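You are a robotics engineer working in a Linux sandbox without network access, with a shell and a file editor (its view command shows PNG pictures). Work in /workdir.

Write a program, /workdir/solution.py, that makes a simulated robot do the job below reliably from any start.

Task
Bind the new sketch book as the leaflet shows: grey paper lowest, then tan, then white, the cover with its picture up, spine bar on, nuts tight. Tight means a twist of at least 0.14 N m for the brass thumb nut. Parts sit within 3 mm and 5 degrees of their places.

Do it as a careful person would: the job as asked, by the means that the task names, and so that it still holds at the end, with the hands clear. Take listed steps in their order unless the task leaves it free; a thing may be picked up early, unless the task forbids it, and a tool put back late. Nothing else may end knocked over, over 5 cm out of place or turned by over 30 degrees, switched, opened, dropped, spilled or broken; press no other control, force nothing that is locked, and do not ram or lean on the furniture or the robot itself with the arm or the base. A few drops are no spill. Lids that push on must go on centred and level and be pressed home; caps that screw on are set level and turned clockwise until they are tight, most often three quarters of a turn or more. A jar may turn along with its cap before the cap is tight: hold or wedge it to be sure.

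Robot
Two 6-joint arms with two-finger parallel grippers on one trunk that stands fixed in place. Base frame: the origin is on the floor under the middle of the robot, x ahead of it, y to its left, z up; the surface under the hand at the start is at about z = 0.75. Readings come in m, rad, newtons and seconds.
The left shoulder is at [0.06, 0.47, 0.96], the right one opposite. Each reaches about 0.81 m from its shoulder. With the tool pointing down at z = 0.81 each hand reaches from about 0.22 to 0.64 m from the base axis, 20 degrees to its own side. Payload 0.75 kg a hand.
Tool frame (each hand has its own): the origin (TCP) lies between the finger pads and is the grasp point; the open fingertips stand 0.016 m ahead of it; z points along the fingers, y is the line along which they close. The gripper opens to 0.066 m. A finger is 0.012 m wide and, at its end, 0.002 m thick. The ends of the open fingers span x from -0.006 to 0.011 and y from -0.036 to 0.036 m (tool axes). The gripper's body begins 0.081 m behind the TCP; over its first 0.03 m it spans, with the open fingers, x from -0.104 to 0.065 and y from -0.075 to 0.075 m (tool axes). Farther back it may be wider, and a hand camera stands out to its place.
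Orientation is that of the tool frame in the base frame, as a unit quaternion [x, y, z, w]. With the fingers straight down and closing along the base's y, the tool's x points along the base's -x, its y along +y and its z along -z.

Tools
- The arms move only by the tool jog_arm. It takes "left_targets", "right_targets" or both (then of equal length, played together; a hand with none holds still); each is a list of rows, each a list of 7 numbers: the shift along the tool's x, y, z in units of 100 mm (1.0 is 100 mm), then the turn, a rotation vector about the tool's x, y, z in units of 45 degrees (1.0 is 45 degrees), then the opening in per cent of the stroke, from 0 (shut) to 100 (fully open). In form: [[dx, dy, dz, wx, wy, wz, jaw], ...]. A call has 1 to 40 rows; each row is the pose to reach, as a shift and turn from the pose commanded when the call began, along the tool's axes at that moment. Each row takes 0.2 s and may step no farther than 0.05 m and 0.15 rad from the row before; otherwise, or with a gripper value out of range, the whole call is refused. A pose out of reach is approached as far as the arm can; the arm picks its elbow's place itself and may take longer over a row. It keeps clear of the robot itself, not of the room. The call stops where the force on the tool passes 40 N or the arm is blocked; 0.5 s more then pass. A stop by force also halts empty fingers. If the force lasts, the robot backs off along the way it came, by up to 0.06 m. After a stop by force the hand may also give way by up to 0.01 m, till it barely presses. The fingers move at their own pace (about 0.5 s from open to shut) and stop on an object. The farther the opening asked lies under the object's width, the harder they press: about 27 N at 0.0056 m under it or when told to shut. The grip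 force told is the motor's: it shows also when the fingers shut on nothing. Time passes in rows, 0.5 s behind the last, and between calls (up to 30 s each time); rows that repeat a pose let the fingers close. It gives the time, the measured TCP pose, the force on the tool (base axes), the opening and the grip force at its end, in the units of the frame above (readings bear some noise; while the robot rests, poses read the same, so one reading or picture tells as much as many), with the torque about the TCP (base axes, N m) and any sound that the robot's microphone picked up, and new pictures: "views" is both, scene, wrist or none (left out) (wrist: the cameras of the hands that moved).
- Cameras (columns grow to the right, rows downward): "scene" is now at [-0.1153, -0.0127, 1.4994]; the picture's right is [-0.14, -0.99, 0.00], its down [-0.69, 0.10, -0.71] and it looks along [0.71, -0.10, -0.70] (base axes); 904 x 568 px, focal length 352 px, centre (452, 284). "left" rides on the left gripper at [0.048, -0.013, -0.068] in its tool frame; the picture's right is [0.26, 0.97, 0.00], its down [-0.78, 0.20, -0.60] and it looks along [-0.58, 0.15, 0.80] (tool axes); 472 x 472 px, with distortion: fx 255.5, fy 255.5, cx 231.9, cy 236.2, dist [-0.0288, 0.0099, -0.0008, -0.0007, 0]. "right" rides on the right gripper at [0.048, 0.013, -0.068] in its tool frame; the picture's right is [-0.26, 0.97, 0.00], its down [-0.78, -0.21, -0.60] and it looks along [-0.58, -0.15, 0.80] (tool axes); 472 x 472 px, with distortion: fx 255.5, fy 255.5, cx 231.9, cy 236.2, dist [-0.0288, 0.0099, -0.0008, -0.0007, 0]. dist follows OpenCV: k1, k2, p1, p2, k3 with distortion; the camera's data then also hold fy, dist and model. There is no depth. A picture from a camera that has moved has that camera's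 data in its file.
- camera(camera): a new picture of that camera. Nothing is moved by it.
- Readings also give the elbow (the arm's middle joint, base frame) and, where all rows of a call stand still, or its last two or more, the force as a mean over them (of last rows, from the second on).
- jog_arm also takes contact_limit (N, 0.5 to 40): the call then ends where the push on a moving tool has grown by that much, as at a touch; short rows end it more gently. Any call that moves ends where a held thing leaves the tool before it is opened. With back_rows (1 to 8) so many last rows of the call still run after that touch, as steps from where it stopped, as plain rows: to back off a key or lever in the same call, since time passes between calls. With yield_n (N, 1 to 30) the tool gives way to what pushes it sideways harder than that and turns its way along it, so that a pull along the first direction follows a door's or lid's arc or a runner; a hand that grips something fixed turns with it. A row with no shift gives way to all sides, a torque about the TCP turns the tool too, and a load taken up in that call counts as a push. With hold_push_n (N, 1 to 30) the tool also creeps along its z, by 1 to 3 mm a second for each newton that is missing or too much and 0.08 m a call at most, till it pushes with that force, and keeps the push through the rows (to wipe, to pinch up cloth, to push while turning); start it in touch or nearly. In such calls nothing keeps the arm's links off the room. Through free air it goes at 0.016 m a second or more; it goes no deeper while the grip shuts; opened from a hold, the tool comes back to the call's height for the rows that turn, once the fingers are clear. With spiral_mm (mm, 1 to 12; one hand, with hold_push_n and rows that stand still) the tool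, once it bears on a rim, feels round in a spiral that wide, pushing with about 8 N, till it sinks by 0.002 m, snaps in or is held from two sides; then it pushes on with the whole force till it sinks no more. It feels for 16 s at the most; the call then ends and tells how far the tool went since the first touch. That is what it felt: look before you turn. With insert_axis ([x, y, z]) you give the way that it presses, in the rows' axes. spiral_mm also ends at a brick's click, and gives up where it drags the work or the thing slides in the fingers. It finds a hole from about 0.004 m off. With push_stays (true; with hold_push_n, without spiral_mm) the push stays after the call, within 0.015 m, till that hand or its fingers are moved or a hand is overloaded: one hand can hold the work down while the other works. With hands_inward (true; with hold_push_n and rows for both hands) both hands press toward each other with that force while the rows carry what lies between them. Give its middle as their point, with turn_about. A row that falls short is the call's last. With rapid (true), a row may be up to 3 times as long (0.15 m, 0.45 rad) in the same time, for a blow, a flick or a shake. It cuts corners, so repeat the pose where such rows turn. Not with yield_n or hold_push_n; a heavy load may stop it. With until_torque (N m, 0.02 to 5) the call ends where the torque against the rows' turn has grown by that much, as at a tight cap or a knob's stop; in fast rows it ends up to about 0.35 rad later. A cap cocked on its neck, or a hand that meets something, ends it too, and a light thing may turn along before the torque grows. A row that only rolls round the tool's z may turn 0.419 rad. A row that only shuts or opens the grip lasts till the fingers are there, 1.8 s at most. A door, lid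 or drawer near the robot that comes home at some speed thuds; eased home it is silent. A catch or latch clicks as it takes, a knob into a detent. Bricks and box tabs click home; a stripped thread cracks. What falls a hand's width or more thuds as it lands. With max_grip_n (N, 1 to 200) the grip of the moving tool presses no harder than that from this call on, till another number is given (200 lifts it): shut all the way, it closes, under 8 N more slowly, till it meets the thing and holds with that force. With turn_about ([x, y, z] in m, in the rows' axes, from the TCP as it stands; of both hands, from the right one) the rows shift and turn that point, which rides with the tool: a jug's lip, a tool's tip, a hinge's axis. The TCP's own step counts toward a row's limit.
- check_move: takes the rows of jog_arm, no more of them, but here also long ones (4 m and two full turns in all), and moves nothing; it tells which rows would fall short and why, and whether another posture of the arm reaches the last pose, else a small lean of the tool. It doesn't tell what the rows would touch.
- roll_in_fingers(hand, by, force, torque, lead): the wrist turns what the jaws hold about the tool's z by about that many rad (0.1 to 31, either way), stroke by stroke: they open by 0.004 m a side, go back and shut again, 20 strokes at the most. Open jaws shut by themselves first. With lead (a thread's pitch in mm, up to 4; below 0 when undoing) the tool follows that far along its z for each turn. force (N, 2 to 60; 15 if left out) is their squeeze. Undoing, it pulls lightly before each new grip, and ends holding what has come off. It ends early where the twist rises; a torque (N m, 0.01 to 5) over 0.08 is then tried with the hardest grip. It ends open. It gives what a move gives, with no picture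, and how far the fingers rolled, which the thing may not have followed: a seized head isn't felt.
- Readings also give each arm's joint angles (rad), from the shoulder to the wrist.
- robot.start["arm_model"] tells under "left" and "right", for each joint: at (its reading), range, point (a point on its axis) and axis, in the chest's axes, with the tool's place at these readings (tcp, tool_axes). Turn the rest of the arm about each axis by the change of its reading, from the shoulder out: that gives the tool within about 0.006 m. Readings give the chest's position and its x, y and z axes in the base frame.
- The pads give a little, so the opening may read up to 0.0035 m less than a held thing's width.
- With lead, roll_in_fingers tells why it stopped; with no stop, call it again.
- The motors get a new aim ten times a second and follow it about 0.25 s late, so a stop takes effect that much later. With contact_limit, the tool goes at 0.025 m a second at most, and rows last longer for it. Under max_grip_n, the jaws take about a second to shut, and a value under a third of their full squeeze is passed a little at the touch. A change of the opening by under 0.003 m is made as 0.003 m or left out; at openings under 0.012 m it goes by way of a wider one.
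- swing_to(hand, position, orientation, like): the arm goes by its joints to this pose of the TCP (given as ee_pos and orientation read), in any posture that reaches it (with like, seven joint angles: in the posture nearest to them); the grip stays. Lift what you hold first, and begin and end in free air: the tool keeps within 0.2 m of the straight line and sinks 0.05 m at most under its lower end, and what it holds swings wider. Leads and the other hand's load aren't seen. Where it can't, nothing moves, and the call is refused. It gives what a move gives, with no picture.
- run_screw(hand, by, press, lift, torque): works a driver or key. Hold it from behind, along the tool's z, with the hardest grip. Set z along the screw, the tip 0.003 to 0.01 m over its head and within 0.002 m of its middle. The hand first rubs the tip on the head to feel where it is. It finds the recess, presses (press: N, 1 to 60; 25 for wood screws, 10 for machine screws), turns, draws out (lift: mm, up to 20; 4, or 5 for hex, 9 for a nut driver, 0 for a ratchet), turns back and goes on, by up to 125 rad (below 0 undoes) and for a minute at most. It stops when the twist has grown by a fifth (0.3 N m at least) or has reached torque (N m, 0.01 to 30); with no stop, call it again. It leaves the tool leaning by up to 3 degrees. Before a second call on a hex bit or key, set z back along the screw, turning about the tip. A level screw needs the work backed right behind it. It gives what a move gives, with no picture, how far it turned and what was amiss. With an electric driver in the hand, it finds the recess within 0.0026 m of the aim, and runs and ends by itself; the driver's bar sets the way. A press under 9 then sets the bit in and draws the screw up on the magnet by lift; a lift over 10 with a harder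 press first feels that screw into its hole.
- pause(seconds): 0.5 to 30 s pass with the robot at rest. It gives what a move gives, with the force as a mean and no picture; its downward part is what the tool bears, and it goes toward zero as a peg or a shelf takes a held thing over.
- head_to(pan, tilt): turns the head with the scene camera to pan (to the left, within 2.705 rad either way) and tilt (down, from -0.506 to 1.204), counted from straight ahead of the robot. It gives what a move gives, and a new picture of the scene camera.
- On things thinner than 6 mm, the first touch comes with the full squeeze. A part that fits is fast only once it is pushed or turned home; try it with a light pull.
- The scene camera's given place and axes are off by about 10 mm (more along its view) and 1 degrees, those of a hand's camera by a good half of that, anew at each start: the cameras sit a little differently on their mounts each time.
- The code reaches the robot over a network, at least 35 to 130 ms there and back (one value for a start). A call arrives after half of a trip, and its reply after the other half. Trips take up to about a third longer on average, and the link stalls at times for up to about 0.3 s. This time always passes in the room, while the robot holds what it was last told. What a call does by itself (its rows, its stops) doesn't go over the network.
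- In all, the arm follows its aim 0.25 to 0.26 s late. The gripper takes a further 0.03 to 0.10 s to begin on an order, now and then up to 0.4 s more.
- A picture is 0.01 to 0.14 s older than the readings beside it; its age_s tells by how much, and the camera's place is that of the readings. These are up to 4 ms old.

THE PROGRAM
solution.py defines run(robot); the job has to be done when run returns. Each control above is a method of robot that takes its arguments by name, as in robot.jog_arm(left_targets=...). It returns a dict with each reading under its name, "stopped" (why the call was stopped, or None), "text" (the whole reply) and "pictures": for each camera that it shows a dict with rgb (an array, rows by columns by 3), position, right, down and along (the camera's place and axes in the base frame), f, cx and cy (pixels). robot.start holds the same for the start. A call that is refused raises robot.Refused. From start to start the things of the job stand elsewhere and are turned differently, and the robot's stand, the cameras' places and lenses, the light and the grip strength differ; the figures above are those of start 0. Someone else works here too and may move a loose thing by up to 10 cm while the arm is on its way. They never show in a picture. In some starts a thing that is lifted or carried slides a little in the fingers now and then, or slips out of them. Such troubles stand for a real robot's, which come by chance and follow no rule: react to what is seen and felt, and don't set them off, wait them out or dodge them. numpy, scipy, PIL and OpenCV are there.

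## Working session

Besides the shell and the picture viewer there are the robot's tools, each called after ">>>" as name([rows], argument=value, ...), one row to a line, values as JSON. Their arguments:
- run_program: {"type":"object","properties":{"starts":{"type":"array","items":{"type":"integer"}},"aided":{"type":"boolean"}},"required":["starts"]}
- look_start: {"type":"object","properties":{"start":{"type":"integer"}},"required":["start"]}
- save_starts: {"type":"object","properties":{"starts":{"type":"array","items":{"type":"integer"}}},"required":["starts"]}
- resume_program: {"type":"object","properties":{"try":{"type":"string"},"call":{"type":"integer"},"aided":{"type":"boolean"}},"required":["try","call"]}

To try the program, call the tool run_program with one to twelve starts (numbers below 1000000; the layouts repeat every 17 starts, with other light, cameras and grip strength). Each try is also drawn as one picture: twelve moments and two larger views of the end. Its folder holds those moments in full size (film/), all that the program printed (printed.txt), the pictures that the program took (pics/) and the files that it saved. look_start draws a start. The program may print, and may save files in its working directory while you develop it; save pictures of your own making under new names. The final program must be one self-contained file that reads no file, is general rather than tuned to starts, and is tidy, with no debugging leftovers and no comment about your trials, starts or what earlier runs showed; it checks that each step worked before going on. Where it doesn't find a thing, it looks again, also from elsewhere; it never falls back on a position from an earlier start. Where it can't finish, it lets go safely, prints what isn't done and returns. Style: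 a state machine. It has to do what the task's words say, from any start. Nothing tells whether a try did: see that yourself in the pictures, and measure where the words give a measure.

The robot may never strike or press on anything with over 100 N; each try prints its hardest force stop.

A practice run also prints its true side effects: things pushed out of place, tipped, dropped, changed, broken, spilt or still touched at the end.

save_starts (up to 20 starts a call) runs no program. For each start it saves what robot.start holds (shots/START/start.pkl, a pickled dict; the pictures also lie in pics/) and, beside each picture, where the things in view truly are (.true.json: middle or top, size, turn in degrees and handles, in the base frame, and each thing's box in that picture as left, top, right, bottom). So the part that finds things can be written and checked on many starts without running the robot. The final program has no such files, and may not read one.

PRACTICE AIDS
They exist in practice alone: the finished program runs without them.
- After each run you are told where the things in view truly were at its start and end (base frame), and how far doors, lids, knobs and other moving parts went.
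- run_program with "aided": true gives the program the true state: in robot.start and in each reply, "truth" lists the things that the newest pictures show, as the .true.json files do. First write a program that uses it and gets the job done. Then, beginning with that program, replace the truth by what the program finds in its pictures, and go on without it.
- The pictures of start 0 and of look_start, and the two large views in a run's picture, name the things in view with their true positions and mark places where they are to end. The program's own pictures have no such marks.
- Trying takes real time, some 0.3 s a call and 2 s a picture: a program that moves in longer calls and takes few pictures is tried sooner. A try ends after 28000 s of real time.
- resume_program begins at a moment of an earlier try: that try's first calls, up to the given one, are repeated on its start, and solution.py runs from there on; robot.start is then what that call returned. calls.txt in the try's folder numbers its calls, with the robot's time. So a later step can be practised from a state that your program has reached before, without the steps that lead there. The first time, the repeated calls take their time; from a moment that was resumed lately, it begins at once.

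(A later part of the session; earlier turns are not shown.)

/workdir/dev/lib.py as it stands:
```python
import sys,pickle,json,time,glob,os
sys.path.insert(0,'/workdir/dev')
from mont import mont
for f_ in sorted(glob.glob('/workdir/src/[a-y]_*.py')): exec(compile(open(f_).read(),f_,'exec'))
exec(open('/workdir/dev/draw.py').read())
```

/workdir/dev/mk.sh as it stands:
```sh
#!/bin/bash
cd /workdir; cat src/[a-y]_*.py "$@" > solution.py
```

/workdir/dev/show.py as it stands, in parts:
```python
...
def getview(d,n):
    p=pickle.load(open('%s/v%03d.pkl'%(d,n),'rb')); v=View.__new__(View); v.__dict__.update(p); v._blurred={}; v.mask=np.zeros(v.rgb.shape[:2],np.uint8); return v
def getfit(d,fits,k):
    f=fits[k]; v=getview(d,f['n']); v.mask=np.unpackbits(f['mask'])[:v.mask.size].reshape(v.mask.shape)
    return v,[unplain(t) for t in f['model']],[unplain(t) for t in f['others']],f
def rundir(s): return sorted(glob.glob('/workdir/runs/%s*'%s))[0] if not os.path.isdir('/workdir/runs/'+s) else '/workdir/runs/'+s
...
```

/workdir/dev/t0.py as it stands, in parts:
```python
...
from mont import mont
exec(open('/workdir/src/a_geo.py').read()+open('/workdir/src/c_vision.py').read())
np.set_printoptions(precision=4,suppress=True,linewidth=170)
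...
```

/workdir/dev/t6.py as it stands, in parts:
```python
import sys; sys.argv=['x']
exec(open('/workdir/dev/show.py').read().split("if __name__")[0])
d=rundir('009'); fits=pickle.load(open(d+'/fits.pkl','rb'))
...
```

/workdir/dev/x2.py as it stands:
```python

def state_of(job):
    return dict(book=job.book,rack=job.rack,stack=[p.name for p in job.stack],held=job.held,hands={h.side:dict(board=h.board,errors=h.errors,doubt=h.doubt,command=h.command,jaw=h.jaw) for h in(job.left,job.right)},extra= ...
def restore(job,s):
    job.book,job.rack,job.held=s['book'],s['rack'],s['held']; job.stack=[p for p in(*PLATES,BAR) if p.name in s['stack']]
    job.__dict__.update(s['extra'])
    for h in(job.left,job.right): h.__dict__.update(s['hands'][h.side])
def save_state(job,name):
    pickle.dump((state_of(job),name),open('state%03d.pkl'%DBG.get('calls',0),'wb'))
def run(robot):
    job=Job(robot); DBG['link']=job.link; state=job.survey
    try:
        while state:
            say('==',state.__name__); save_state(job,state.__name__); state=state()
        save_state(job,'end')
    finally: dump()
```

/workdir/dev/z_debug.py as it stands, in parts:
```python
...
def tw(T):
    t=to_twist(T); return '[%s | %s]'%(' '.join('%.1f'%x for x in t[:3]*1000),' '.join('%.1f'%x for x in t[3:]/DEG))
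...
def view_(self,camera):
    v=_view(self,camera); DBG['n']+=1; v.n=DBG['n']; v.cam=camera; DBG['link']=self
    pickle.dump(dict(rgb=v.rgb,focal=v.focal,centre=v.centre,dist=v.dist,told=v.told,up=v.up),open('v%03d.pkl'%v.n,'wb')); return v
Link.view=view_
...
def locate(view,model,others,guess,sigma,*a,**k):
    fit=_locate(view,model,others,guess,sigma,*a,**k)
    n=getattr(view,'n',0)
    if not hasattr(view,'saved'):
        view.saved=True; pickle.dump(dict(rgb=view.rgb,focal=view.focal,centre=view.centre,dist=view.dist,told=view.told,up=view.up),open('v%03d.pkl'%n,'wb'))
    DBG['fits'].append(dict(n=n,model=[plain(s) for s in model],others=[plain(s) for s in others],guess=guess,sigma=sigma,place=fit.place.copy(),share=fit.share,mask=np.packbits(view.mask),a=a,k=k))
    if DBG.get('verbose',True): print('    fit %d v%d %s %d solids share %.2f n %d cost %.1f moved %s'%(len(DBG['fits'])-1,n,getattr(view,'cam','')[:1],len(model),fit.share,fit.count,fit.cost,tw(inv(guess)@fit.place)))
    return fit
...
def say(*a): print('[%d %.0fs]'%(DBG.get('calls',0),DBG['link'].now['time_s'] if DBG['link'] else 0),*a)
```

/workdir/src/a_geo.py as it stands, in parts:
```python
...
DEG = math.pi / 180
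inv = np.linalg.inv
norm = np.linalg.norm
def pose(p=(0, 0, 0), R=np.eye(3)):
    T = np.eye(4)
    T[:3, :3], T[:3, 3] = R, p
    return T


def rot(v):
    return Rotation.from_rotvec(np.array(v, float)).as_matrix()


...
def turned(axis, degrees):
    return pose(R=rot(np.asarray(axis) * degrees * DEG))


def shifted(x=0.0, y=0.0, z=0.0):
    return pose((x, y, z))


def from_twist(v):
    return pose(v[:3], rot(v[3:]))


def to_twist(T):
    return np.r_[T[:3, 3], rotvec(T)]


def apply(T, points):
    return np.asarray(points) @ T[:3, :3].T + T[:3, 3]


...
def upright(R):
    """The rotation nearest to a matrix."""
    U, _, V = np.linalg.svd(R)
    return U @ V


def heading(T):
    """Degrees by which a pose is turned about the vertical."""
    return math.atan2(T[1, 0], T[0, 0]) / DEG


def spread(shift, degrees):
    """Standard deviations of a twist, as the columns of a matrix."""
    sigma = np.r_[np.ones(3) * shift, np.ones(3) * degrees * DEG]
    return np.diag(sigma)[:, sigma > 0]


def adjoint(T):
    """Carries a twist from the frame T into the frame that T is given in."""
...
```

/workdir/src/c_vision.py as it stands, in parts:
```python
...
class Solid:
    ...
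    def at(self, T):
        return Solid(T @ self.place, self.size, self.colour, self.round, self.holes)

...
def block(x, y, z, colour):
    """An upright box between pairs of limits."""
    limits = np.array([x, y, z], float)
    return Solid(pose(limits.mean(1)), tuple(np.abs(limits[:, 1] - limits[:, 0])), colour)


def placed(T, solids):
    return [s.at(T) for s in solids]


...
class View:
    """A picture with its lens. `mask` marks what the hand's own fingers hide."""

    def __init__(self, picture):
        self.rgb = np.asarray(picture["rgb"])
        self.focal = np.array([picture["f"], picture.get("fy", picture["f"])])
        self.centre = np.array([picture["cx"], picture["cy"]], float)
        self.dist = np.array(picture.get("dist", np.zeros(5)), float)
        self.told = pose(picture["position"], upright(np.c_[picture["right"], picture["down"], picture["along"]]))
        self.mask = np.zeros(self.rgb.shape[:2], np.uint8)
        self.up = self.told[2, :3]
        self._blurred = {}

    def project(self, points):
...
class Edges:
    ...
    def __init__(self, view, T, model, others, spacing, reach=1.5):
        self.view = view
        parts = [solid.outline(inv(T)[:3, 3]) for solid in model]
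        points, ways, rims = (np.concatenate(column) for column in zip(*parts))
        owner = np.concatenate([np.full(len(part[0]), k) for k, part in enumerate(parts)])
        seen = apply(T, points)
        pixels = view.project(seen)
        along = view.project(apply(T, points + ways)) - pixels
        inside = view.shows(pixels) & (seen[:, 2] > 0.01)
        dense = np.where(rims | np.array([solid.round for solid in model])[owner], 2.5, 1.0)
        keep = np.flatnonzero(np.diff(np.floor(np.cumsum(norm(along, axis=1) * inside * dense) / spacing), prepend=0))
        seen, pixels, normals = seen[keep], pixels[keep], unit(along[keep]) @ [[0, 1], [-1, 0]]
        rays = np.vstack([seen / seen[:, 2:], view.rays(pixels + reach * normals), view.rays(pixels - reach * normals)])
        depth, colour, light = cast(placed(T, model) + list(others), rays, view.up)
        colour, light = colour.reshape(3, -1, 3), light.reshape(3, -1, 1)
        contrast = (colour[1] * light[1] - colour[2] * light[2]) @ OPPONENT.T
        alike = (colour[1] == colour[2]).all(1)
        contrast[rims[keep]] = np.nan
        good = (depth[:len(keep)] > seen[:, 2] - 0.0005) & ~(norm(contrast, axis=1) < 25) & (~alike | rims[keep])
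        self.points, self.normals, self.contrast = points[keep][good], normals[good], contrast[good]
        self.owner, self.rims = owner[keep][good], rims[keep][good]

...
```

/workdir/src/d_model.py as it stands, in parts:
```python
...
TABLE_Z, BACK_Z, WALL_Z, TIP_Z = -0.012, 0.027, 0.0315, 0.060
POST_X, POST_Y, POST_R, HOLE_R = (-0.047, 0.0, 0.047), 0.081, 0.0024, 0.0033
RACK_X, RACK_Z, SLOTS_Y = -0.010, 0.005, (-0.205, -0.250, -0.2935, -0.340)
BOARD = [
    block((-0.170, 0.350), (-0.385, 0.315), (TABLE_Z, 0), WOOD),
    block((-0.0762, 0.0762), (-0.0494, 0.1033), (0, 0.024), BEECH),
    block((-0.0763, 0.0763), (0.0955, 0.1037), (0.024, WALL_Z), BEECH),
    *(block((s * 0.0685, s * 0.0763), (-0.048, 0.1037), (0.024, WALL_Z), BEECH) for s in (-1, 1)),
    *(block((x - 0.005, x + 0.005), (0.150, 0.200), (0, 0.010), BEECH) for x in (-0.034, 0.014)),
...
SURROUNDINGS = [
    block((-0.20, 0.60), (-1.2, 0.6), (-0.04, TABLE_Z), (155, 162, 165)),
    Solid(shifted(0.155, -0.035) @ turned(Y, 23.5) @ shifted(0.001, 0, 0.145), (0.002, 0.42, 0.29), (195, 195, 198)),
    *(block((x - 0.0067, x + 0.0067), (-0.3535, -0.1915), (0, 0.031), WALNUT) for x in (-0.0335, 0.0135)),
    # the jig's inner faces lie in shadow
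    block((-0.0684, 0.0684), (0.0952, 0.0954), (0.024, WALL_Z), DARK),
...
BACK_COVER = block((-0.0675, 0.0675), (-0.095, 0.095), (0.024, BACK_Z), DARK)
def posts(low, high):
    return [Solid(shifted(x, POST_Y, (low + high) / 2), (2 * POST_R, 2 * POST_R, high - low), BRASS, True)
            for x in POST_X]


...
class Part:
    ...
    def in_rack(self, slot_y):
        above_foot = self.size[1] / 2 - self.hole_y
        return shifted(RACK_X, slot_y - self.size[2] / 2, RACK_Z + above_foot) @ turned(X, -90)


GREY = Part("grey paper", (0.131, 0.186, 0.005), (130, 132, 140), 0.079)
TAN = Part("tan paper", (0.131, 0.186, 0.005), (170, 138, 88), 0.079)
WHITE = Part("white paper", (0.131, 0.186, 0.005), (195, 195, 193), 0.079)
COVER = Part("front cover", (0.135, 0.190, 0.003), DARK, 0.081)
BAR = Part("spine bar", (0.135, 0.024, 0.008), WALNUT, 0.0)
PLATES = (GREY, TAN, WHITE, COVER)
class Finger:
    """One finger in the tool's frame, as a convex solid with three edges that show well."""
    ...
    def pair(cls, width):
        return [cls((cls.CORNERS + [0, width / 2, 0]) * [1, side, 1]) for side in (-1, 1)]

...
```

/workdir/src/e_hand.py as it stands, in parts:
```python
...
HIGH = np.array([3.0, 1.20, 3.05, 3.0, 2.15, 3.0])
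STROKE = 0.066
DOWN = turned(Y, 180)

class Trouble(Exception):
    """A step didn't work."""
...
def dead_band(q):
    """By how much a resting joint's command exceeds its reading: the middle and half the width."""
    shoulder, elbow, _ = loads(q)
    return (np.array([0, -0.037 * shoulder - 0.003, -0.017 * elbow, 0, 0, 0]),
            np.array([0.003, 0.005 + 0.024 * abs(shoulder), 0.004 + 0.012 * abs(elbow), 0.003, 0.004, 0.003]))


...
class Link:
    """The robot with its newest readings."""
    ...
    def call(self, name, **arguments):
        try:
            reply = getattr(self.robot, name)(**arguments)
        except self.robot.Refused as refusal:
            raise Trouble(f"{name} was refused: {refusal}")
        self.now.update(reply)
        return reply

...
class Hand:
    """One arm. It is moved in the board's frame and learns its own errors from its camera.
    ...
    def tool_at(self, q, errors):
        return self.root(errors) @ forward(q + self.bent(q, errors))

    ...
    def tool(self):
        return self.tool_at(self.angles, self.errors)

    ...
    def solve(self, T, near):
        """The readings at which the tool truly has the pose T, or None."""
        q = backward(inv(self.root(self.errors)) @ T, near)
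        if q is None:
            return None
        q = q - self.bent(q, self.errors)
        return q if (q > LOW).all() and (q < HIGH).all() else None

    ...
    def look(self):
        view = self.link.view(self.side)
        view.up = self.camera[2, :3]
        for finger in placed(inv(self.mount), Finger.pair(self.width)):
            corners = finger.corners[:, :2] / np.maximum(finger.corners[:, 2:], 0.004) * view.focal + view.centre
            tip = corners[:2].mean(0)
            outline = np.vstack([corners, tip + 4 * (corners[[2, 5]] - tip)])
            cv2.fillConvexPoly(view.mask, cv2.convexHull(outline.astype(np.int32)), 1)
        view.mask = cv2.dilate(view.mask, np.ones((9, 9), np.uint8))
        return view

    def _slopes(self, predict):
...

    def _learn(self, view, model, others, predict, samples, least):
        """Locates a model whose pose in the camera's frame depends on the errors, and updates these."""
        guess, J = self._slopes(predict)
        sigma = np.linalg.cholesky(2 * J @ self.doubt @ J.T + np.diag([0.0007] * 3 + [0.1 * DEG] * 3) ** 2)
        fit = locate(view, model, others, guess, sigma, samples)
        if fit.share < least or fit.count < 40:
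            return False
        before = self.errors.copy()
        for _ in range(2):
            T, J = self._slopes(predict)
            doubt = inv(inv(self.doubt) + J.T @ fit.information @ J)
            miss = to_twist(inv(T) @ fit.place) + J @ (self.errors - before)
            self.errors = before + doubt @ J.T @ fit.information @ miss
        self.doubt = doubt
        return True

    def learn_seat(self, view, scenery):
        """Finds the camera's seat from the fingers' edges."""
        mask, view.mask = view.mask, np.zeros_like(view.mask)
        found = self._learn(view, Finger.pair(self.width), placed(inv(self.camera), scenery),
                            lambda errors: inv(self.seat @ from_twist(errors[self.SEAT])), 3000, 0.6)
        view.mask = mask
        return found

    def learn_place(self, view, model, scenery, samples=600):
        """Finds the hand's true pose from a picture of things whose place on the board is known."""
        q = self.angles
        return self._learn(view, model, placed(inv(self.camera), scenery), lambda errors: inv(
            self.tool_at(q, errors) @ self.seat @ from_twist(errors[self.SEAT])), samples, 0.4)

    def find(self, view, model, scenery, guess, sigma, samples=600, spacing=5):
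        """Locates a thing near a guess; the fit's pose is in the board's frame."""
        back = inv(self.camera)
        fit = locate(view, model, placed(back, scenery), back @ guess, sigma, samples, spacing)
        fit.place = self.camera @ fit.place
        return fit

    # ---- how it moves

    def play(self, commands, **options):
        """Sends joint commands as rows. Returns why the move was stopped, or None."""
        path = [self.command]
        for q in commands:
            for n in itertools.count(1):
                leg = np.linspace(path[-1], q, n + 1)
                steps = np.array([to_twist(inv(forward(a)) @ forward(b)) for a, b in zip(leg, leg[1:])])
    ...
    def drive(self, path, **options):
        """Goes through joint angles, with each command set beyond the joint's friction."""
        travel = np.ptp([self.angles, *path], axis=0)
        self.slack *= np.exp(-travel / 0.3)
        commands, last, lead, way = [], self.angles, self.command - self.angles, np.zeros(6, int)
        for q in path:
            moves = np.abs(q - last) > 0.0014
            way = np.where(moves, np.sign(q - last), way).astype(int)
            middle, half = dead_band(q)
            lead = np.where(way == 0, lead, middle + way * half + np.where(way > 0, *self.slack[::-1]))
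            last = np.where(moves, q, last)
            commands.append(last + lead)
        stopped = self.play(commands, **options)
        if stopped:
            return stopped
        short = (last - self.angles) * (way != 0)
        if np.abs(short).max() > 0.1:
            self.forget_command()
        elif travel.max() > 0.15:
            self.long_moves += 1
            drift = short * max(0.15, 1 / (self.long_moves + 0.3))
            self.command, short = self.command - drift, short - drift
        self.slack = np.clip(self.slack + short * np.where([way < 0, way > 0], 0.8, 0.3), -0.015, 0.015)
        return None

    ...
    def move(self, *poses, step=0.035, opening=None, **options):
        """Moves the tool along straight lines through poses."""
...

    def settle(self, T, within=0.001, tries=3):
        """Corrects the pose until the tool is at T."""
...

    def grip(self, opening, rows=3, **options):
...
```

```bash
cd /workdir && python - <<'E'
import re
p='src/e_hand.py'; s=open(p).read()
s=s.replace('''        view = self.link.view(self.side)
        view.up = self.camera[2, :3]
''','''        view = self.link.view(self.side)
        view.pose = self.camera
''')
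old=s[s.index("    def _learn(self"):s.index("    # ---- how it moves")]
new='''    def _learn(self, view, model, others, predict, samples, least):
        """Locates a model whose pose in the camera's frame depends on the errors, and updates these."""
        guess, J = self._slopes(predict)
        noise = spread(0.0003, 0.05) ** 2
        fit = locate(view, model, others, guess, np.linalg.cholesky(2 * J @ self.doubt @ J.T + 5 * noise), samples)
        if fit.share < least or fit.count < 40:
            return None
        before, information = self.errors.copy(), fit.information @ inv(np.eye(6) + noise @ fit.information)
        for _ in range(2):
            T, J = self._slopes(predict)
            doubt = inv(inv(self.doubt) + J.T @ information @ J)
            miss = to_twist(inv(T) @ fit.place) + J @ (self.errors - before)
            self.errors = before + doubt @ J.T @ information @ miss
        self.doubt = doubt
        return fit

    def learn_seat(self, view, scenery):
        """Finds the camera's seat from the fingers' edges."""
        mask, view.mask = view.mask, np.zeros_like(view.mask)
        fit = self._learn(view, Finger.pair(self.width), placed(inv(view.pose), scenery),
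                          lambda errors: inv(self.seat @ from_twist(errors[self.SEAT])), 3000, 0.6)
        view.mask = mask
        return fit is not None

    def learn_place(self, view, model, scenery, samples=600):
        """Finds the hand's true pose from a picture of things whose place on the board is known."""
        q, camera = self.angles, view.pose
        fit = self._learn(view, placed(inv(camera), model), placed(inv(camera), scenery), lambda errors: inv(
            self.tool_at(q, errors) @ self.seat @ from_twist(errors[self.SEAT])) @ camera, samples, 0.4)
        if fit:
            view.pose = camera @ inv(fit.place)
        return fit is not None

'''
s=s.replace(old,new)
s=s.replace("np.where([way < 0, way > 0], 0.8, 0.3)","np.where([way < 0, way > 0], ADAPTATION, 0.2)")
s=s.replace("STROKE = 0.066\n","ADAPTATION = np.array([0.3, 0.5, 0.5, 0.2, 0.2, 0.2])\nSTROKE = 0.066\n")
s=s.replace("np.array([0.003, 0.005 + 0.024 * abs(shoulder), 0.004 + 0.012 * abs(elbow), 0.003, 0.004, 0.003])","np.array([0.0025, 0.005 + 0.024 * abs(shoulder), 0.003 + 0.008 * abs(elbow), 0.002, 0.003, 0.003])")
open(p,'w').write(s)
p='src/c_vision.py'; s=open(p).read()
s=s.replace('''        self.told = pose(picture["position"], upright(np.c_[picture["right"], picture["down"], picture["along"]]))
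        self.mask = np.zeros(self.rgb.shape[:2], np.uint8)
        self.up = self.told[2, :3]
        self._blurred = {}
''','''        self.pose = pose(picture["position"], upright(np.c_[picture["right"], picture["down"], picture["along"]]))
        self.mask = np.zeros(self.rgb.shape[:2], np.uint8)
        self._blurred = {}
''')
s=s.replace('''    """A picture with its lens. `mask` marks what the hand's own fingers hide."""''','''    """A picture with its lens and the camera's pose. `mask` marks what the hand's own fingers hide."""''')
s=s.replace("rays, view.up)","rays, view.pose[2, :3])")
s+='''def find(view, model, scenery, guess, sigma, samples=600, spacing=5):
    """As locate, with all poses in the frame that the camera's pose is given in."""
    back = inv(view.pose)
    fit = locate(view, model, placed(back, scenery), back @ guess, sigma, samples, spacing)
    fit.place = view.pose @ fit.place
    return fit


'''
open(p,'w').write(s)
for p in('dev/z_debug.py',):
    s=open(p).read()
    s=s.replace("told=v.told,up=v.up","pose=v.pose").replace("told=view.told,up=view.up","pose=view.pose")
    s=s.replace("guess=guess,sigma=sigma,","guess=guess,sigma=sigma,pose=view.pose,")
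    open(p,'w').write(s)
p='dev/show.py'; s=open(p).read()
s=s.replace("v._blurred={};","v._blurred={}; v.pose=p.get('pose',p.get('told'));")
s=s.replace("    return v,[unplain","    v.pose=f.get('pose',v.pose)\n    return v,[unplain")
open(p,'w').write(s)
E
cat > src/g_job.py <<'E'
# ------------------------------------------------------------------ the job

TABLE_HEIGHT = 0.75
WATCH = shifted(0.005, 0.085, 0.14) @ turned(Z, -90) @ turned(Y, -15) @ DOWN
WRIST_UP = np.array([0.8, 0, 2.5, 1.0, -0.6, -0.6])     # the right arm's posture with a plate
WRIST_DOWN = np.array([0, 0, 1.5, 0, 1.5, 0])
THREAD_TILT = 9


def level(T, z=None):
    """A pose without its lean."""
    return shifted(T[0, 3], T[1, 3], T[2, 3] if z is None else z) @ turned(Z, heading(T))


def lean(T):
    return math.acos(np.clip(T[2, 2], -1, 1)) / DEG


class Job:
    """The state machine. Each state is a method that returns the next one."""

    def __init__(self, robot):
        self.link = Link(robot)
        self.left, self.right = Hand(self.link, "left"), Hand(self.link, "right")
        self.book = np.eye(4)      # the back cover's pose
        self.rack = {}             # plates that stand in the rack: name -> pose
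        self.stack = []            # parts on the posts, lowest first
        self.held = None           # the tool's pose in the frame of what it holds

    # ---- what is where

    @property
    def part(self):
        return (*PLATES, BAR)[len(self.stack)]

    @property
    def stack_z(self):
        return BACK_Z + sum(part.size[2] for part in self.stack)

    def book_solids(self):
        solids, z = [BACK_COVER], BACK_Z
        for part in self.stack:
            solids.append(part.solid.at(shifted(0, POST_Y, z)))
            z += part.size[2]
        return solids

    def tips(self):
        return posts(max(self.stack_z, TIP_Z - 0.012), TIP_Z - 0.0005)

    def rack_solids(self, but=None):
        return [part.solid.at(self.rack[part.name]) for part in PLATES if part.name in self.rack and part is not but]

    def loose(self, but=None):
        return placed(self.book, self.book_solids() + posts(BACK_Z, TIP_Z - 0.001)) + self.rack_solids(but)

    def scenery(self, but=None):
        return BOARD + SURROUNDINGS + self.loose(but)

    def bearings(self, hand, samples=600, extra=()):
        """A picture from the hand, which also corrects the hand's idea of where it is."""
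        view = hand.look()
        view.placed = hand.learn_place(view, BOARD + placed(self.book, self.book_solids()[-2:] + self.tips()),
                                       SURROUNDINGS + self.loose() + list(extra), samples)
        return view

    def find_book(self, view, extra=()):
        """Measures the book's pose by its top, then the posts' by themselves."""
        others = BOARD + SURROUNDINGS + self.rack_solids() + list(extra)
        fit = find(view, self.book_solids() + self.tips(), others, self.book,
                   spread([0.001, 0.003, 0.0005], [0.2, 0.2, 0.5]))
        if fit.share < 0.4:
            raise Trouble("the book isn't seen on the jig")
        tips = find(view, self.tips(), others + placed(fit.place, self.book_solids()), fit.place,
                    adjoint(shifted(0, POST_Y)) @ spread([0.0004, 0.0004, 0], [0, 0, 0.3]), 0, 3)
        self.book = level(tips.place if tips.share > 0.4 else fit.place, 0)
        say('book', tw(self.book), tw(tips.place))

    # ---- states

    def survey(self):
        for hand, side in ((self.left, 1), (self.right, -1)):
            up = hand.tool
            up[2, 3] = max(up[2, 3], 1.06)
            hand.move(up, shifted(0.32, 0.58 * side, 1.06) @ DOWN, opening=STROKE)
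        self.link.call("head_to", pan=0.0, tilt=0.9)
        view = self.link.view("scene")
        guess = shifted(0.475, 0, TABLE_HEIGHT - TABLE_Z)
        seen = find(view, BOARD + [BACK_COVER], placed(guess, SURROUNDINGS), guess,
                    spread([0.05, 0.07, 0.01], [1, 1, 4]), 8000, 3).place
        p = view.pose[:3, 3] + rot(np.cross(seen[:3, 2], Z)) @ (seen[:3, 3] - view.pose[:3, 3])
        board = level(pose(p, seen[:3, :3]), TABLE_HEIGHT - TABLE_Z)
        self.rack = {part.name: part.in_rack(y) for part, y in zip((WHITE, GREY, COVER, TAN), SLOTS_Y)}
        for hand in (self.left, self.right):
            hand.board = board
            hand.learn_seat(hand.look(), [block((-2, 2), (-2, 2), (-0.1, TABLE_Z), (150, 150, 150))])
        for hand, T in ((self.right, shifted(-0.14, -0.14, 0.28) @ turned(Y, -15)),
                        (self.right, shifted(-0.12, -0.12, 0.28) @ turned(Z, 50) @ turned(Y, -10)),
                        (self.right, shifted(-0.14, -0.27, 0.28)),
                        (self.left, shifted(-0.06, 0.12, 0.24)),
                        (self.left, shifted(-0.02, 0.11, 0.17) @ turned(Z, -40))):
            hand.move(T @ DOWN)
            self.bearings(hand, 4000)
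        self.left.move(WATCH)
        self.left.settle(WATCH, 0.003)
        self.bearings(self.left)
        return self.take_plate

    def take_plate(self):
        hand, part = self.right, self.part
        width, length, thickness = part.size
        way = rot(Z * -65 * DEG) @ Y
        hold = pose((0.020 - width / 2, 0.032 - part.hole_y - length / 2, thickness / 2), np.c_[np.cross(Z, way), Z, way])
        before = self.rack[part.name] @ hold @ shifted(z=-0.06)
        hand.jaw = 45
        hand.drive([hand.solve(shifted(z=0.10) @ before, WRIST_UP)])
        hand.move(before)
        hand.settle(before, 0.003)
        fit = find(hand.look(), [part.solid], self.scenery(but=part), self.rack[part.name],
                   spread([0.002, 0.002, 0.002], [1, 0.7, 0.7]))
        if fit.share < 0.4:
            raise Trouble(f"the {part.name} isn't seen in the rack")
        grasp = fit.place @ hold
        hand.move(grasp, step=0.015)
        hand.settle(grasp, 0.002)
        hand.grip(0)
        say('width', hand.width, self.link.now['right_finger_force'])
        if not thickness - 0.003 < hand.width < thickness + 0.002:
            raise Trouble(f"the {part.name} isn't between the fingers")
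        self.held = inv(fit.place) @ hand.tool
        del self.rack[part.name]
        hand.move(shifted(z=0.04) @ grasp, step=0.01)
        hand.move(shifted(z=0.215) @ grasp, step=0.025)
        return self.carry_plate

    def watch_plate(self, wide=False):
        """The held plate's pose as the left hand's camera sees it."""
        hand, solid = self.right, self.part.solid
        guess, fingers = hand.tool @ inv(self.held), placed(hand.tool, Finger.pair(hand.width))
        view = self.bearings(self.left, 0, fingers + [solid.at(guess)])
        searches = [(spread(0.002, 1), 600), (adjoint(pose(self.held[:3, 3])) @ spread([0.012, 0.012, 0.003], [2.5, 2.5, 8]), 12000)]
        for sigma, samples in searches[wide:]:
            fit = find(view, [solid], self.scenery() + fingers, guess, sigma, samples)
            if fit.share > 0.6:
                self.held = inv(fit.place) @ hand.tool
                if wide: say('in hand', tw(inv(guess) @ fit.place), (self.held[:3, 3] * 1000).round(1))
                return fit.place
            wide = True
        raise Trouble(f"the {self.part.name} isn't seen in the hand")

    def carry_plate(self):
        self.find_book(self.bearings(self.left))
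        self.right.move(shifted(-0.01, -0.12, 0.23) @ turned(X, -70) @ self.held,
                        shifted(0, 0, 0.11) @ turned(X, -40) @ self.held, step=0.025)
        self.watch_plate(wide=True)
        self.right.move(shifted(0, 0.05, 0.085) @ turned(X, -15) @ self.held, step=0.015)
        return self.thread_plate

    def thread_plate(self):
        hand = self.right

        def over_posts(z):
            return self.book @ shifted(0, POST_Y, TIP_Z + z) @ turned(X, -THREAD_TILT)

        aim = 0.005
        for _ in range(20):
            T = self.watch_plate()
            holes = apply(inv(self.book) @ T, [[x, 0, 0] for x in POST_X]) - [[x, POST_Y, TIP_Z] for x in POST_X]
            miss, high = norm(holes[:, :2], axis=1).max(), holes[:, 2].max()
            say('holes', (holes * 1000).round(1).tolist(), 'tilt', round(lean(T), 1), 'aim', round(aim * 1000, 1))
            if high < -0.005:
                return self.release_plate
            if miss < 0.0015 or high < -0.002:
                aim = max(high - 0.005, -0.009)
            else:
                aim = 0.004 if miss > 0.003 else min(max(high, 0.001), 0.003)
            hand.move(over_posts(aim) @ self.held, step=0.01)
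        raise Trouble(f"the {self.part.name} doesn't go onto the posts")

    def release_plate(self):
        hand, part = self.right, self.part
        hand.grip(np.clip(2 * (hand.tool[2, 3] - self.stack_z - 0.02), 0.02, STROKE), rows=4)
        self.left.look().rgb
        out = shifted(x=-0.055, z=0.003) @ hand.tool
        hand.move(out, step=0.008)
        hand.move(shifted(-0.01, 0, 0.05) @ out, shifted(-0.01, 0, 0.22) @ out @ turned(Z, -45))
        seat = self.book @ shifted(0, POST_Y, self.stack_z)
        fit = find(self.left.look(), [part.solid], self.scenery(), seat, spread([0.001, 0.002, 0.004], [2, 2, 1]))
        say('seated', tw(inv(seat) @ fit.place))
        self.stack.append(part)
        self.held = None
        return self.take_plate if self.part is not BAR else None


E
dev/mk.sh dev/z_debug.py dev/x2.py
```

```text
(no output)
```

>>> run_program(starts=[3,0])

```text
start 3: the program crashed; ended at 106 s after 83 calls; force stops 0; side effects: none; picture: runs/011_start3/film.png
truly, at the start (base frame, m): back cover with posts middle [0.475, 0.055, 0.804], turned -90.0 degrees; grey paper block middle [0.465, -0.195, 0.86], turned 164.0 degrees; tan paper block middle [0.465, -0.285, 0.86], turned 144.0 degrees; white paper block middle [0.465, -0.15, 0.86], turned 151.0 degrees; front cover with daisies middle [0.465, -0.238, 0.863], turned 90.0 degrees; spine bar middle [0.465, 0.23, 0.776], turned -90.0 degrees; brass thumb nut middle [0.35, 0.334, 0.769], turned -21.0 degrees; brass thumb nut middle [0.342, 0.218, 0.769], turned -161.0 degrees; brass thumb nut middle [0.311, 0.311, 0.769], turned -99.0 degrees; binding drawing board middle [0.565, 0.02, 0.773], turned -90.0 degrees; leaflet middle [0.722, 0.02, 0.895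], turned -90.0 degrees
truly, at the end (base frame, m): back cover with posts middle [0.475, 0.055, 0.804], turned -90.0 degrees; grey paper block middle [0.473, 0.057, 0.792], turned -91.0 degrees; tan paper block middle [0.473, 0.057, 0.797], turned -91.0 degrees; white paper block middle [0.465, -0.15, 0.86], turned 174.0 degrees; front cover with daisies middle [0.465, -0.238, 0.863], turned 90.0 degrees; spine bar middle [0.465, 0.23, 0.776], turned -90.0 degrees; brass thumb nut middle [0.35, 0.334, 0.769], turned -21.0 degrees; brass thumb nut middle [0.342, 0.218, 0.769], turned -161.0 degrees; brass thumb nut middle [0.311, 0.311, 0.769], turned -99.0 degrees; binding drawing board middle [0.565, 0.02, 0.773], turned -90.0 degrees; leaflet middle [0.722, 0.02, 0.895], turned -90.0 degrees
.4 aim 1.3
    fit 36 v25 l 12 solids share 0.73 n 115 cost 0.7 moved [0.2 0.3 0.2 | -0.0 0.1 -0.0]
    fit 37 v25 l 1 solids share 0.83 n 180 cost 0.9 moved [0.0 0.1 1.8 | 0.1 -0.1 -0.0]
[64 89s] holes [[1.1, 1.2, -1.3], [1.1, 1.2, -1.1], [1.1, 1.1, -0.9]] tilt 8.4 aim -5.4
    fit 38 v26 l 12 solids share 0.74 n 125 cost 1.0 moved [-0.0 0.6 -0.2 | -0.0 -0.0 0.0]
    fit 39 v26 l 1 solids share 0.85 n 187 cost 0.3 moved [0.8 -0.3 0.3 | 0.3 0.2 0.0]
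[66 90s] holes [[1.0, 1.7, 1.6], [1.0, 1.5, 1.6], [1.0, 1.4, 1.6]] tilt 9.0 aim 1.0
    fit 40 v27 l 12 solids share 0.72 n 129 cost 0.2 moved [-0.1 0.2 -0.0 | 0.0 0.0 -0.0]
    fit 41 v27 l 1 solids share 0.82 n 183 cost 0.3 moved [-0.3 -0.0 -1.1 | -0.1 0.0 -0.0]
[68 91s] holes [[-1.2, 1.3, 0.8], [-1.2, 1.4, 0.6], [-1.2, 1.6, 0.5]] tilt 9.1 aim 1.6
    fit 42 v28 l 12 solids share 0.74 n 144 cost 0.2 moved [-0.1 0.2 -0.1 | 0.0 0.0 -0.0]
    fit 43 v28 l 1 solids share 0.86 n 188 cost 0.7 moved [-0.6 0.3 -1.4 | -0.3 -0.0 0.1]
[70 93s] holes [[-1.3, -0.1, 0.5], [-1.3, 0.1, 0.3], [-1.3, 0.2, 0.1]] tilt 9.1 aim 1.0
    fit 44 v29 l 12 solids share 0.66 n 130 cost 0.1 moved [-0.1 0.2 -0.1 | 0.0 -0.0 -0.0]
    fit 45 v29 l 1 solids share 0.83 n 178 cost 0.4 moved [0.6 -0.1 1.0 | 0.1 0.0 -0.1]
[72 94s] holes [[0.1, -0.6, -4.1], [0.1, -0.7, -4.2], [0.1, -0.8, -4.3]] tilt 8.9 aim -4.5
    fit 46 v30 l 12 solids share 0.70 n 138 cost 0.7 moved [0.4 0.2 0.2 | -0.0 0.0 -0.1]
    fit 47 v30 l 1 solids share 0.75 n 144 cost 0.1 moved [-0.2 -0.3 -0.1 | -0.0 0.2 -0.1]
[74 95s] holes [[-0.2, -0.7, -8.9], [-0.2, -0.8, -9.1], [-0.2, -1.0, -9.4]] tilt 9.0 aim -9.0
[74 95s] == release_plate
    fit 48 v32 l 1 solids share 0.77 n 106 cost 0.7 moved [-0.2 -1.1 0.8 | 0.3 0.2 -0.6]
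[79 102s] seated [-0.2 -1.1 0.8 | 0.3 0.2 -0.6]
[79 102s] == take_plate
    fit 49 v33 r 1 solids share 0.00 n 0 cost 0.0 moved [0.0 0.0 0.0 | -0.0 0.0 -0.0]
Traceback (most recent call last):
  File "solution.py", line 964, in run
    say('==',state.__name__); save_state(job,state.__name__); state=state()
                                                                    ~~~~~^^
  File "solution.py", line 841, in take_plate
    raise Trouble(f"the {part.name} isn't seen in the rack")
<run_path>.Trouble: the white paper isn't seen in the rack

start 0: the program crashed; ended at 112 s after 85 calls; force stops 0; side effects: sb white is still touched; picture: runs/011_start0/film.png
truly, at the start (base frame, m): back cover with posts middle [0.475, -0.045, 0.804], turned -90.0 degrees; grey paper block middle [0.465, -0.295, 0.86], turned 161.0 degrees; tan paper block middle [0.465, -0.385, 0.86], turned 139.0 degrees; white paper block middle [0.465, -0.25, 0.86], turned 147.0 degrees; front cover with daisies middle [0.465, -0.338, 0.863], turned 90.0 degrees; spine bar middle [0.465, 0.13, 0.776], turned -90.0 degrees; brass thumb nut middle [0.543, 0.226, 0.769], turned 48.0 degrees; brass thumb nut middle [0.502, 0.076, 0.769], turned -131.0 degrees; brass thumb nut middle [0.317, 0.269, 0.769], turned 124.0 degrees; binding drawing board middle [0.565, -0.08, 0.773], turned -90.0 degrees; leaflet middle [0.722, -0.08, 0.895], turned -90.0 degrees
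truly, at the end (base frame, m): back cover with posts middle [0.475, -0.045, 0.804], turned -90.0 degrees; grey paper block middle [0.474, -0.042, 0.792], turned -90.0 degrees; tan paper block middle [0.474, -0.043, 0.797], turned -90.0 degrees; white paper block middle [0.478, -0.109, 0.926], turned -90.0 degrees; front cover with daisies middle [0.465, -0.338, 0.863], turned 90.0 degrees; spine bar middle [0.465, 0.13, 0.776], turned -90.0 degrees; brass thumb nut middle [0.543, 0.226, 0.769], turned 48.0 degrees; brass thumb nut middle [0.502, 0.076, 0.769], turned -131.0 degrees; brass thumb nut middle [0.317, 0.269, 0.769], turned 124.0 degrees; binding drawing board middle [0.565, -0.08, 0.773], turned -90.0 degrees; leaflet middle [0.722, -0.08, 0.895], turned -90.0 degrees
cost 0.9 moved [0.3 0.1 1.8 | 0.1 -0.1 -0.0]
[63 86s] holes [[1.1, -0.6, 0.4], [1.1, -0.5, 0.6], [1.1, -0.5, 0.7]] tilt 9.0 aim 1.0
    fit 40 v27 l 12 solids share 0.63 n 107 cost 0.4 moved [0.3 -0.1 0.0 | 0.0 -0.0 0.0]
    fit 41 v27 l 1 solids share 0.82 n 182 cost 0.3 moved [0.4 -0.8 0.1 | 0.3 0.0 -0.1]
[65 87s] holes [[1.1, 0.1, 0.0], [1.1, 0.1, 0.1], [1.1, 0.1, 0.1]] tilt 8.2 aim -4.3
    fit 42 v28 l 12 solids share 0.61 n 106 cost 0.4 moved [0.1 0.0 -0.1 | 0.0 -0.0 0.0]
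    fit 43 v28 l 1 solids share 0.79 n 175 cost 0.3 moved [-0.4 0.6 0.5 | 0.1 -0.1 0.2]
[67 88s] holes [[0.5, 0.7, -3.7], [0.5, 0.9, -3.6], [0.5, 1.1, -3.5]] tilt 8.7 aim -4.9
    fit 44 v29 l 12 solids share 0.64 n 141 cost 0.4 moved [0.2 -0.1 -0.0 | -0.0 -0.0 0.0]
    fit 45 v29 l 1 solids share 0.77 n 146 cost 0.1 moved [-0.3 0.3 0.1 | 0.1 0.2 0.0]
[69 89s] holes [[0.7, -0.2, -8.3], [0.7, -0.1, -8.4], [0.7, -0.1, -8.5]] tilt 9.3 aim -8.5
[69 89s] == release_plate
    fit 46 v31 l 1 solids share 0.75 n 103 cost 0.9 moved [-0.8 0.1 1.6 | 0.2 0.3 -0.2]
[74 96s] seated [-0.8 0.1 1.6 | 0.2 0.3 -0.2]
[74 96s] == take_plate
    fit 47 v32 r 1 solids share 0.45 n 5 cost 0.8 moved [0.0 0.0 1.7 | -0.1 -0.2 0.0]
[80 103s] width 0.0042 27.1
[82 107s] == carry_plate
    fit 48 v33 l 12 solids share 0.48 n 231 cost 0.3 moved [-0.1 -0.2 0.2 | 0.0 0.0 0.0]
    fit 49 v33 l 6 solids share 0.57 n 171 cost 0.7 moved [-0.6 -0.0 -0.0 | -0.0 0.1 -0.1]
    fit 50 v33 l 3 solids share 0.70 n 97 cost 1.9 moved [0.3 0.5 0.0 | 0.0 0.0 0.1]
[83 107s] book [-0.2 -0.2 0.0 | 0.0 0.0 -0.3] [-0.2 -0.2 -0.0 | -0.0 0.1 -0.3]
    fit 51 v34 l 12 solids share 0.41 n 186 cost 3.5 moved [-0.4 0.0 -1.0 | 0.0 -0.0 0.1]
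    fit 52 v34 l 1 solids share 0.48 n 75 cost 1.1 moved [2.2 -6.8 -4.4 | -0.9 -0.1 -0.0]
Traceback (most recent call last):
  File "solution.py", line 964, in run
    say('==',state.__name__); save_state(job,state.__name__); state=state()
                                                                    ~~~~~^^
  File "solution.py", line 874, in carry_plate
    self.watch_plate(wide=True)
    ~~~~~~~~~~~~~~~~^^^^^^^^^^^
  File "solution.py", line 868, in watch_plate
    raise Trouble(f"the {self.part.name} isn't seen in the hand")
<run_path>.Trouble: the white paper isn't seen in the hand
```

```bash
cd /workdir && grep -v '^    fit' runs/011_start3/printed.txt | head -60; grep -v '^    fit' runs/011_start0/printed.txt | head -60; python dev/show.py 011_start0 3 1.2 47 48 51 52 45 46
```

```text
[0 0s] == survey
[18 28s] == take_plate
[27 43s] width 0.0043 32.8
[29 46s] == carry_plate
[30 46s] book [-0.0 -0.1 0.0 | 0.0 0.0 0.0] [-0.0 -0.1 0.2 | -0.1 0.0 0.0]
[32 51s] in hand [-4.9 -4.6 -8.0 | -0.8 0.3 2.2] [ -46.2 -132.8    7.6]
[33 54s] == thread_plate
[34 54s] holes [[0.8, -31.6, 26.0], [0.8, -31.6, 25.9], [0.8, -31.5, 25.8]] tilt 15.1 aim 5.0
[36 56s] holes [[0.5, 0.1, 3.2], [0.5, 0.2, 3.1], [0.5, 0.4, 3.0]] tilt 9.4 aim 4.0
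[38 57s] holes [[0.1, -1.1, -2.3], [0.1, -1.0, -2.4], [0.1, -1.0, -2.6]] tilt 9.2 aim -1.8
[40 58s] holes [[0.5, -0.3, -8.6], [0.5, -0.4, -8.8], [0.5, -0.4, -8.9]] tilt 9.3 aim -7.3
[40 58s] == release_plate
[45 65s] seated [-1.8 -0.6 0.5 | 0.2 0.5 -0.8]
[45 65s] == take_plate
[51 73s] width 0.0043 32.9
[53 77s] == carry_plate
[54 77s] book [-0.7 -0.4 0.0 | 0.0 0.0 -0.3] [-0.7 -0.4 0.1 | -0.0 0.1 -0.3]
[56 82s] in hand [-5.2 -2.9 -6.0 | -0.2 0.2 4.6] [ -51.3 -131.9    7.6]
[57 85s] == thread_plate
[58 85s] holes [[0.4, -33.3, 27.3], [0.4, -32.9, 27.3], [0.4, -32.4, 27.3]] tilt 15.3 aim 5.0
[60 87s] holes [[2.2, -1.2, 1.3], [2.2, -1.2, 1.3], [2.2, -1.3, 1.2]] tilt 9.5 aim 4.0
[62 88s] holes [[0.8, -0.3, -0.7], [0.8, -0.2, -0.5], [0.8, -0.2, -0.4]] tilt 9.4 aim 1.3
[64 89s] holes [[1.1, 1.2, -1.3], [1.1, 1.2, -1.1], [1.1, 1.1, -0.9]] tilt 8.4 aim -5.4
[66 90s] holes [[1.0, 1.7, 1.6], [1.0, 1.5, 1.6], [1.0, 1.4, 1.6]] tilt 9.0 aim 1.0
[68 91s] holes [[-1.2, 1.3, 0.8], [-1.2, 1.4, 0.6], [-1.2, 1.6, 0.5]] tilt 9.1 aim 1.6
[70 93s] holes [[-1.3, -0.1, 0.5], [-1.3, 0.1, 0.3], [-1.3, 0.2, 0.1]] tilt 9.1 aim 1.0
[72 94s] holes [[0.1, -0.6, -4.1], [0.1, -0.7, -4.2], [0.1, -0.8, -4.3]] tilt 8.9 aim -4.5
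[74 95s] holes [[-0.2, -0.7, -8.9], [-0.2, -0.8, -9.1], [-0.2, -1.0, -9.4]] tilt 9.0 aim -9.0
[74 95s] == release_plate
[79 102s] seated [-0.2 -1.1 0.8 | 0.3 0.2 -0.6]
[79 102s] == take_plate
Traceback (most recent call last):
  File "solution.py", line 964, in run
    say('==',state.__name__); save_state(job,state.__name__); state=state()
                                                                    ~~~~~^^
  File "solution.py", line 841, in take_plate
    raise Trouble(f"the {part.name} isn't seen in the rack")
<run_path>.Trouble: the white paper isn't seen in the rack
[0 0s] == survey
[19 27s] == take_plate
[25 39s] width 0.0042 27.2
[27 42s] == carry_plate
[28 42s] book [-0.0 -0.0 0.0 | 0.0 0.0 0.0] [-0.0 -0.0 -0.0 | 0.0 0.0 0.0]
[30 47s] in hand [2.3 -5.9 -4.5 | -0.4 0.7 -0.6] [ -46.  -134.6    5.2]
[31 50s] == thread_plate
[32 50s] holes [[-0.7, -31.6, 23.8], [-0.7, -31.6, 23.5], [-0.7, -31.5, 23.2]] tilt 15.7 aim 5.0
[34 52s] holes [[-0.9, -0.7, 2.4], [-0.9, -0.6, 2.5], [-0.9, -0.5, 2.5]] tilt 9.1 aim 4.0
[36 53s] holes [[-0.6, 0.6, -1.8], [-0.6, 0.8, -1.6], [-0.6, 0.9, -1.4]] tilt 8.9 aim -2.5
[38 54s] holes [[-0.5, 0.6, -4.7], [-0.5, 0.6, -4.8], [-0.5, 0.7, -4.8]] tilt 8.6 aim -6.4
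[40 55s] holes [[0.2, 0.2, -10.3], [0.2, 0.1, -10.4], [0.2, 0.0, -10.6]] tilt 9.2 aim -9.0
[40 55s] == release_plate
[45 62s] seated [-1.1 -0.6 0.8 | 0.2 0.2 -0.7]
[45 62s] == take_plate
[50 69s] width 0.0042 26.6
[52 74s] == carry_plate
[53 74s] book [0.1 -0.7 0.0 | 0.0 0.0 -0.3] [0.1 -0.7 -0.3 | -0.1 0.2 -0.3]
[55 79s] in hand [-2.9 -2.8 -3.6 | -0.4 0.6 2.7] [ -49.5 -135.5    5.5]
[56 82s] == thread_plate
[57 82s] holes [[-0.8, -31.2, 25.8], [-0.8, -31.0, 25.6], [-0.8, -30.9, 25.4]] tilt 15.6 aim 5.0
[59 84s] holes [[0.2, -0.9, 3.5], [0.2, -1.0, 3.7], [0.2, -1.2, 3.9]] tilt 9.2 aim 4.0
[61 85s] holes [[-1.0, 1.3, -1.4], [-1.0, 1.4, -1.3], [-1.0, 1.5, -1.2]] tilt 9.1 aim -1.1
[63 86s] holes [[1.1, -0.6, 0.4], [1.1, -0.5, 0.6], [1.1, -0.5, 0.7]] tilt 9.0 aim 1.0
[65 87s] holes [[1.1, 0.1, 0.0], [1.1, 0.1, 0.1], [1.1, 0.1, 0.1]] tilt 8.2 aim -4.3
[67 88s] holes [[0.5, 0.7, -3.7], [0.5, 0.9, -3.6], [0.5, 1.1, -3.5]] tilt 8.7 aim -4.9
[69 89s] holes [[0.7, -0.2, -8.3], [0.7, -0.1, -8.4], [0.7, -0.1, -8.5]] tilt 9.3 aim -8.5
[69 89s] == release_plate
[74 96s] seated [-0.8 0.1 1.6 | 0.2 0.3 -0.2]
[74 96s] == take_plate
[80 103s] width 0.0042 27.1
[82 107s] == carry_plate
[83 107s] book [-0.2 -0.2 0.0 | 0.0 0.0 -0.3] [-0.2 -0.2 -0.0 | -0.0 0.1 -0.3]
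Traceback (most recent call last):
  File "solution.py", line 964, in run
    say('==',state.__name__); save_state(job,state.__name__); state=state()
                                                                    ~~~~~^^
  File "solution.py", line 874, in carry_plate
    self.watch_plate(wide=True)
    ~~~~~~~~~~~~~~~~^^^^^^^^^^^
  File "solution.py", line 868, in watch_plate
    raise Trouble(f"the {self.part.name} isn't seen in the hand")
<run_path>.Trouble: the white paper isn't seen in the hand
```

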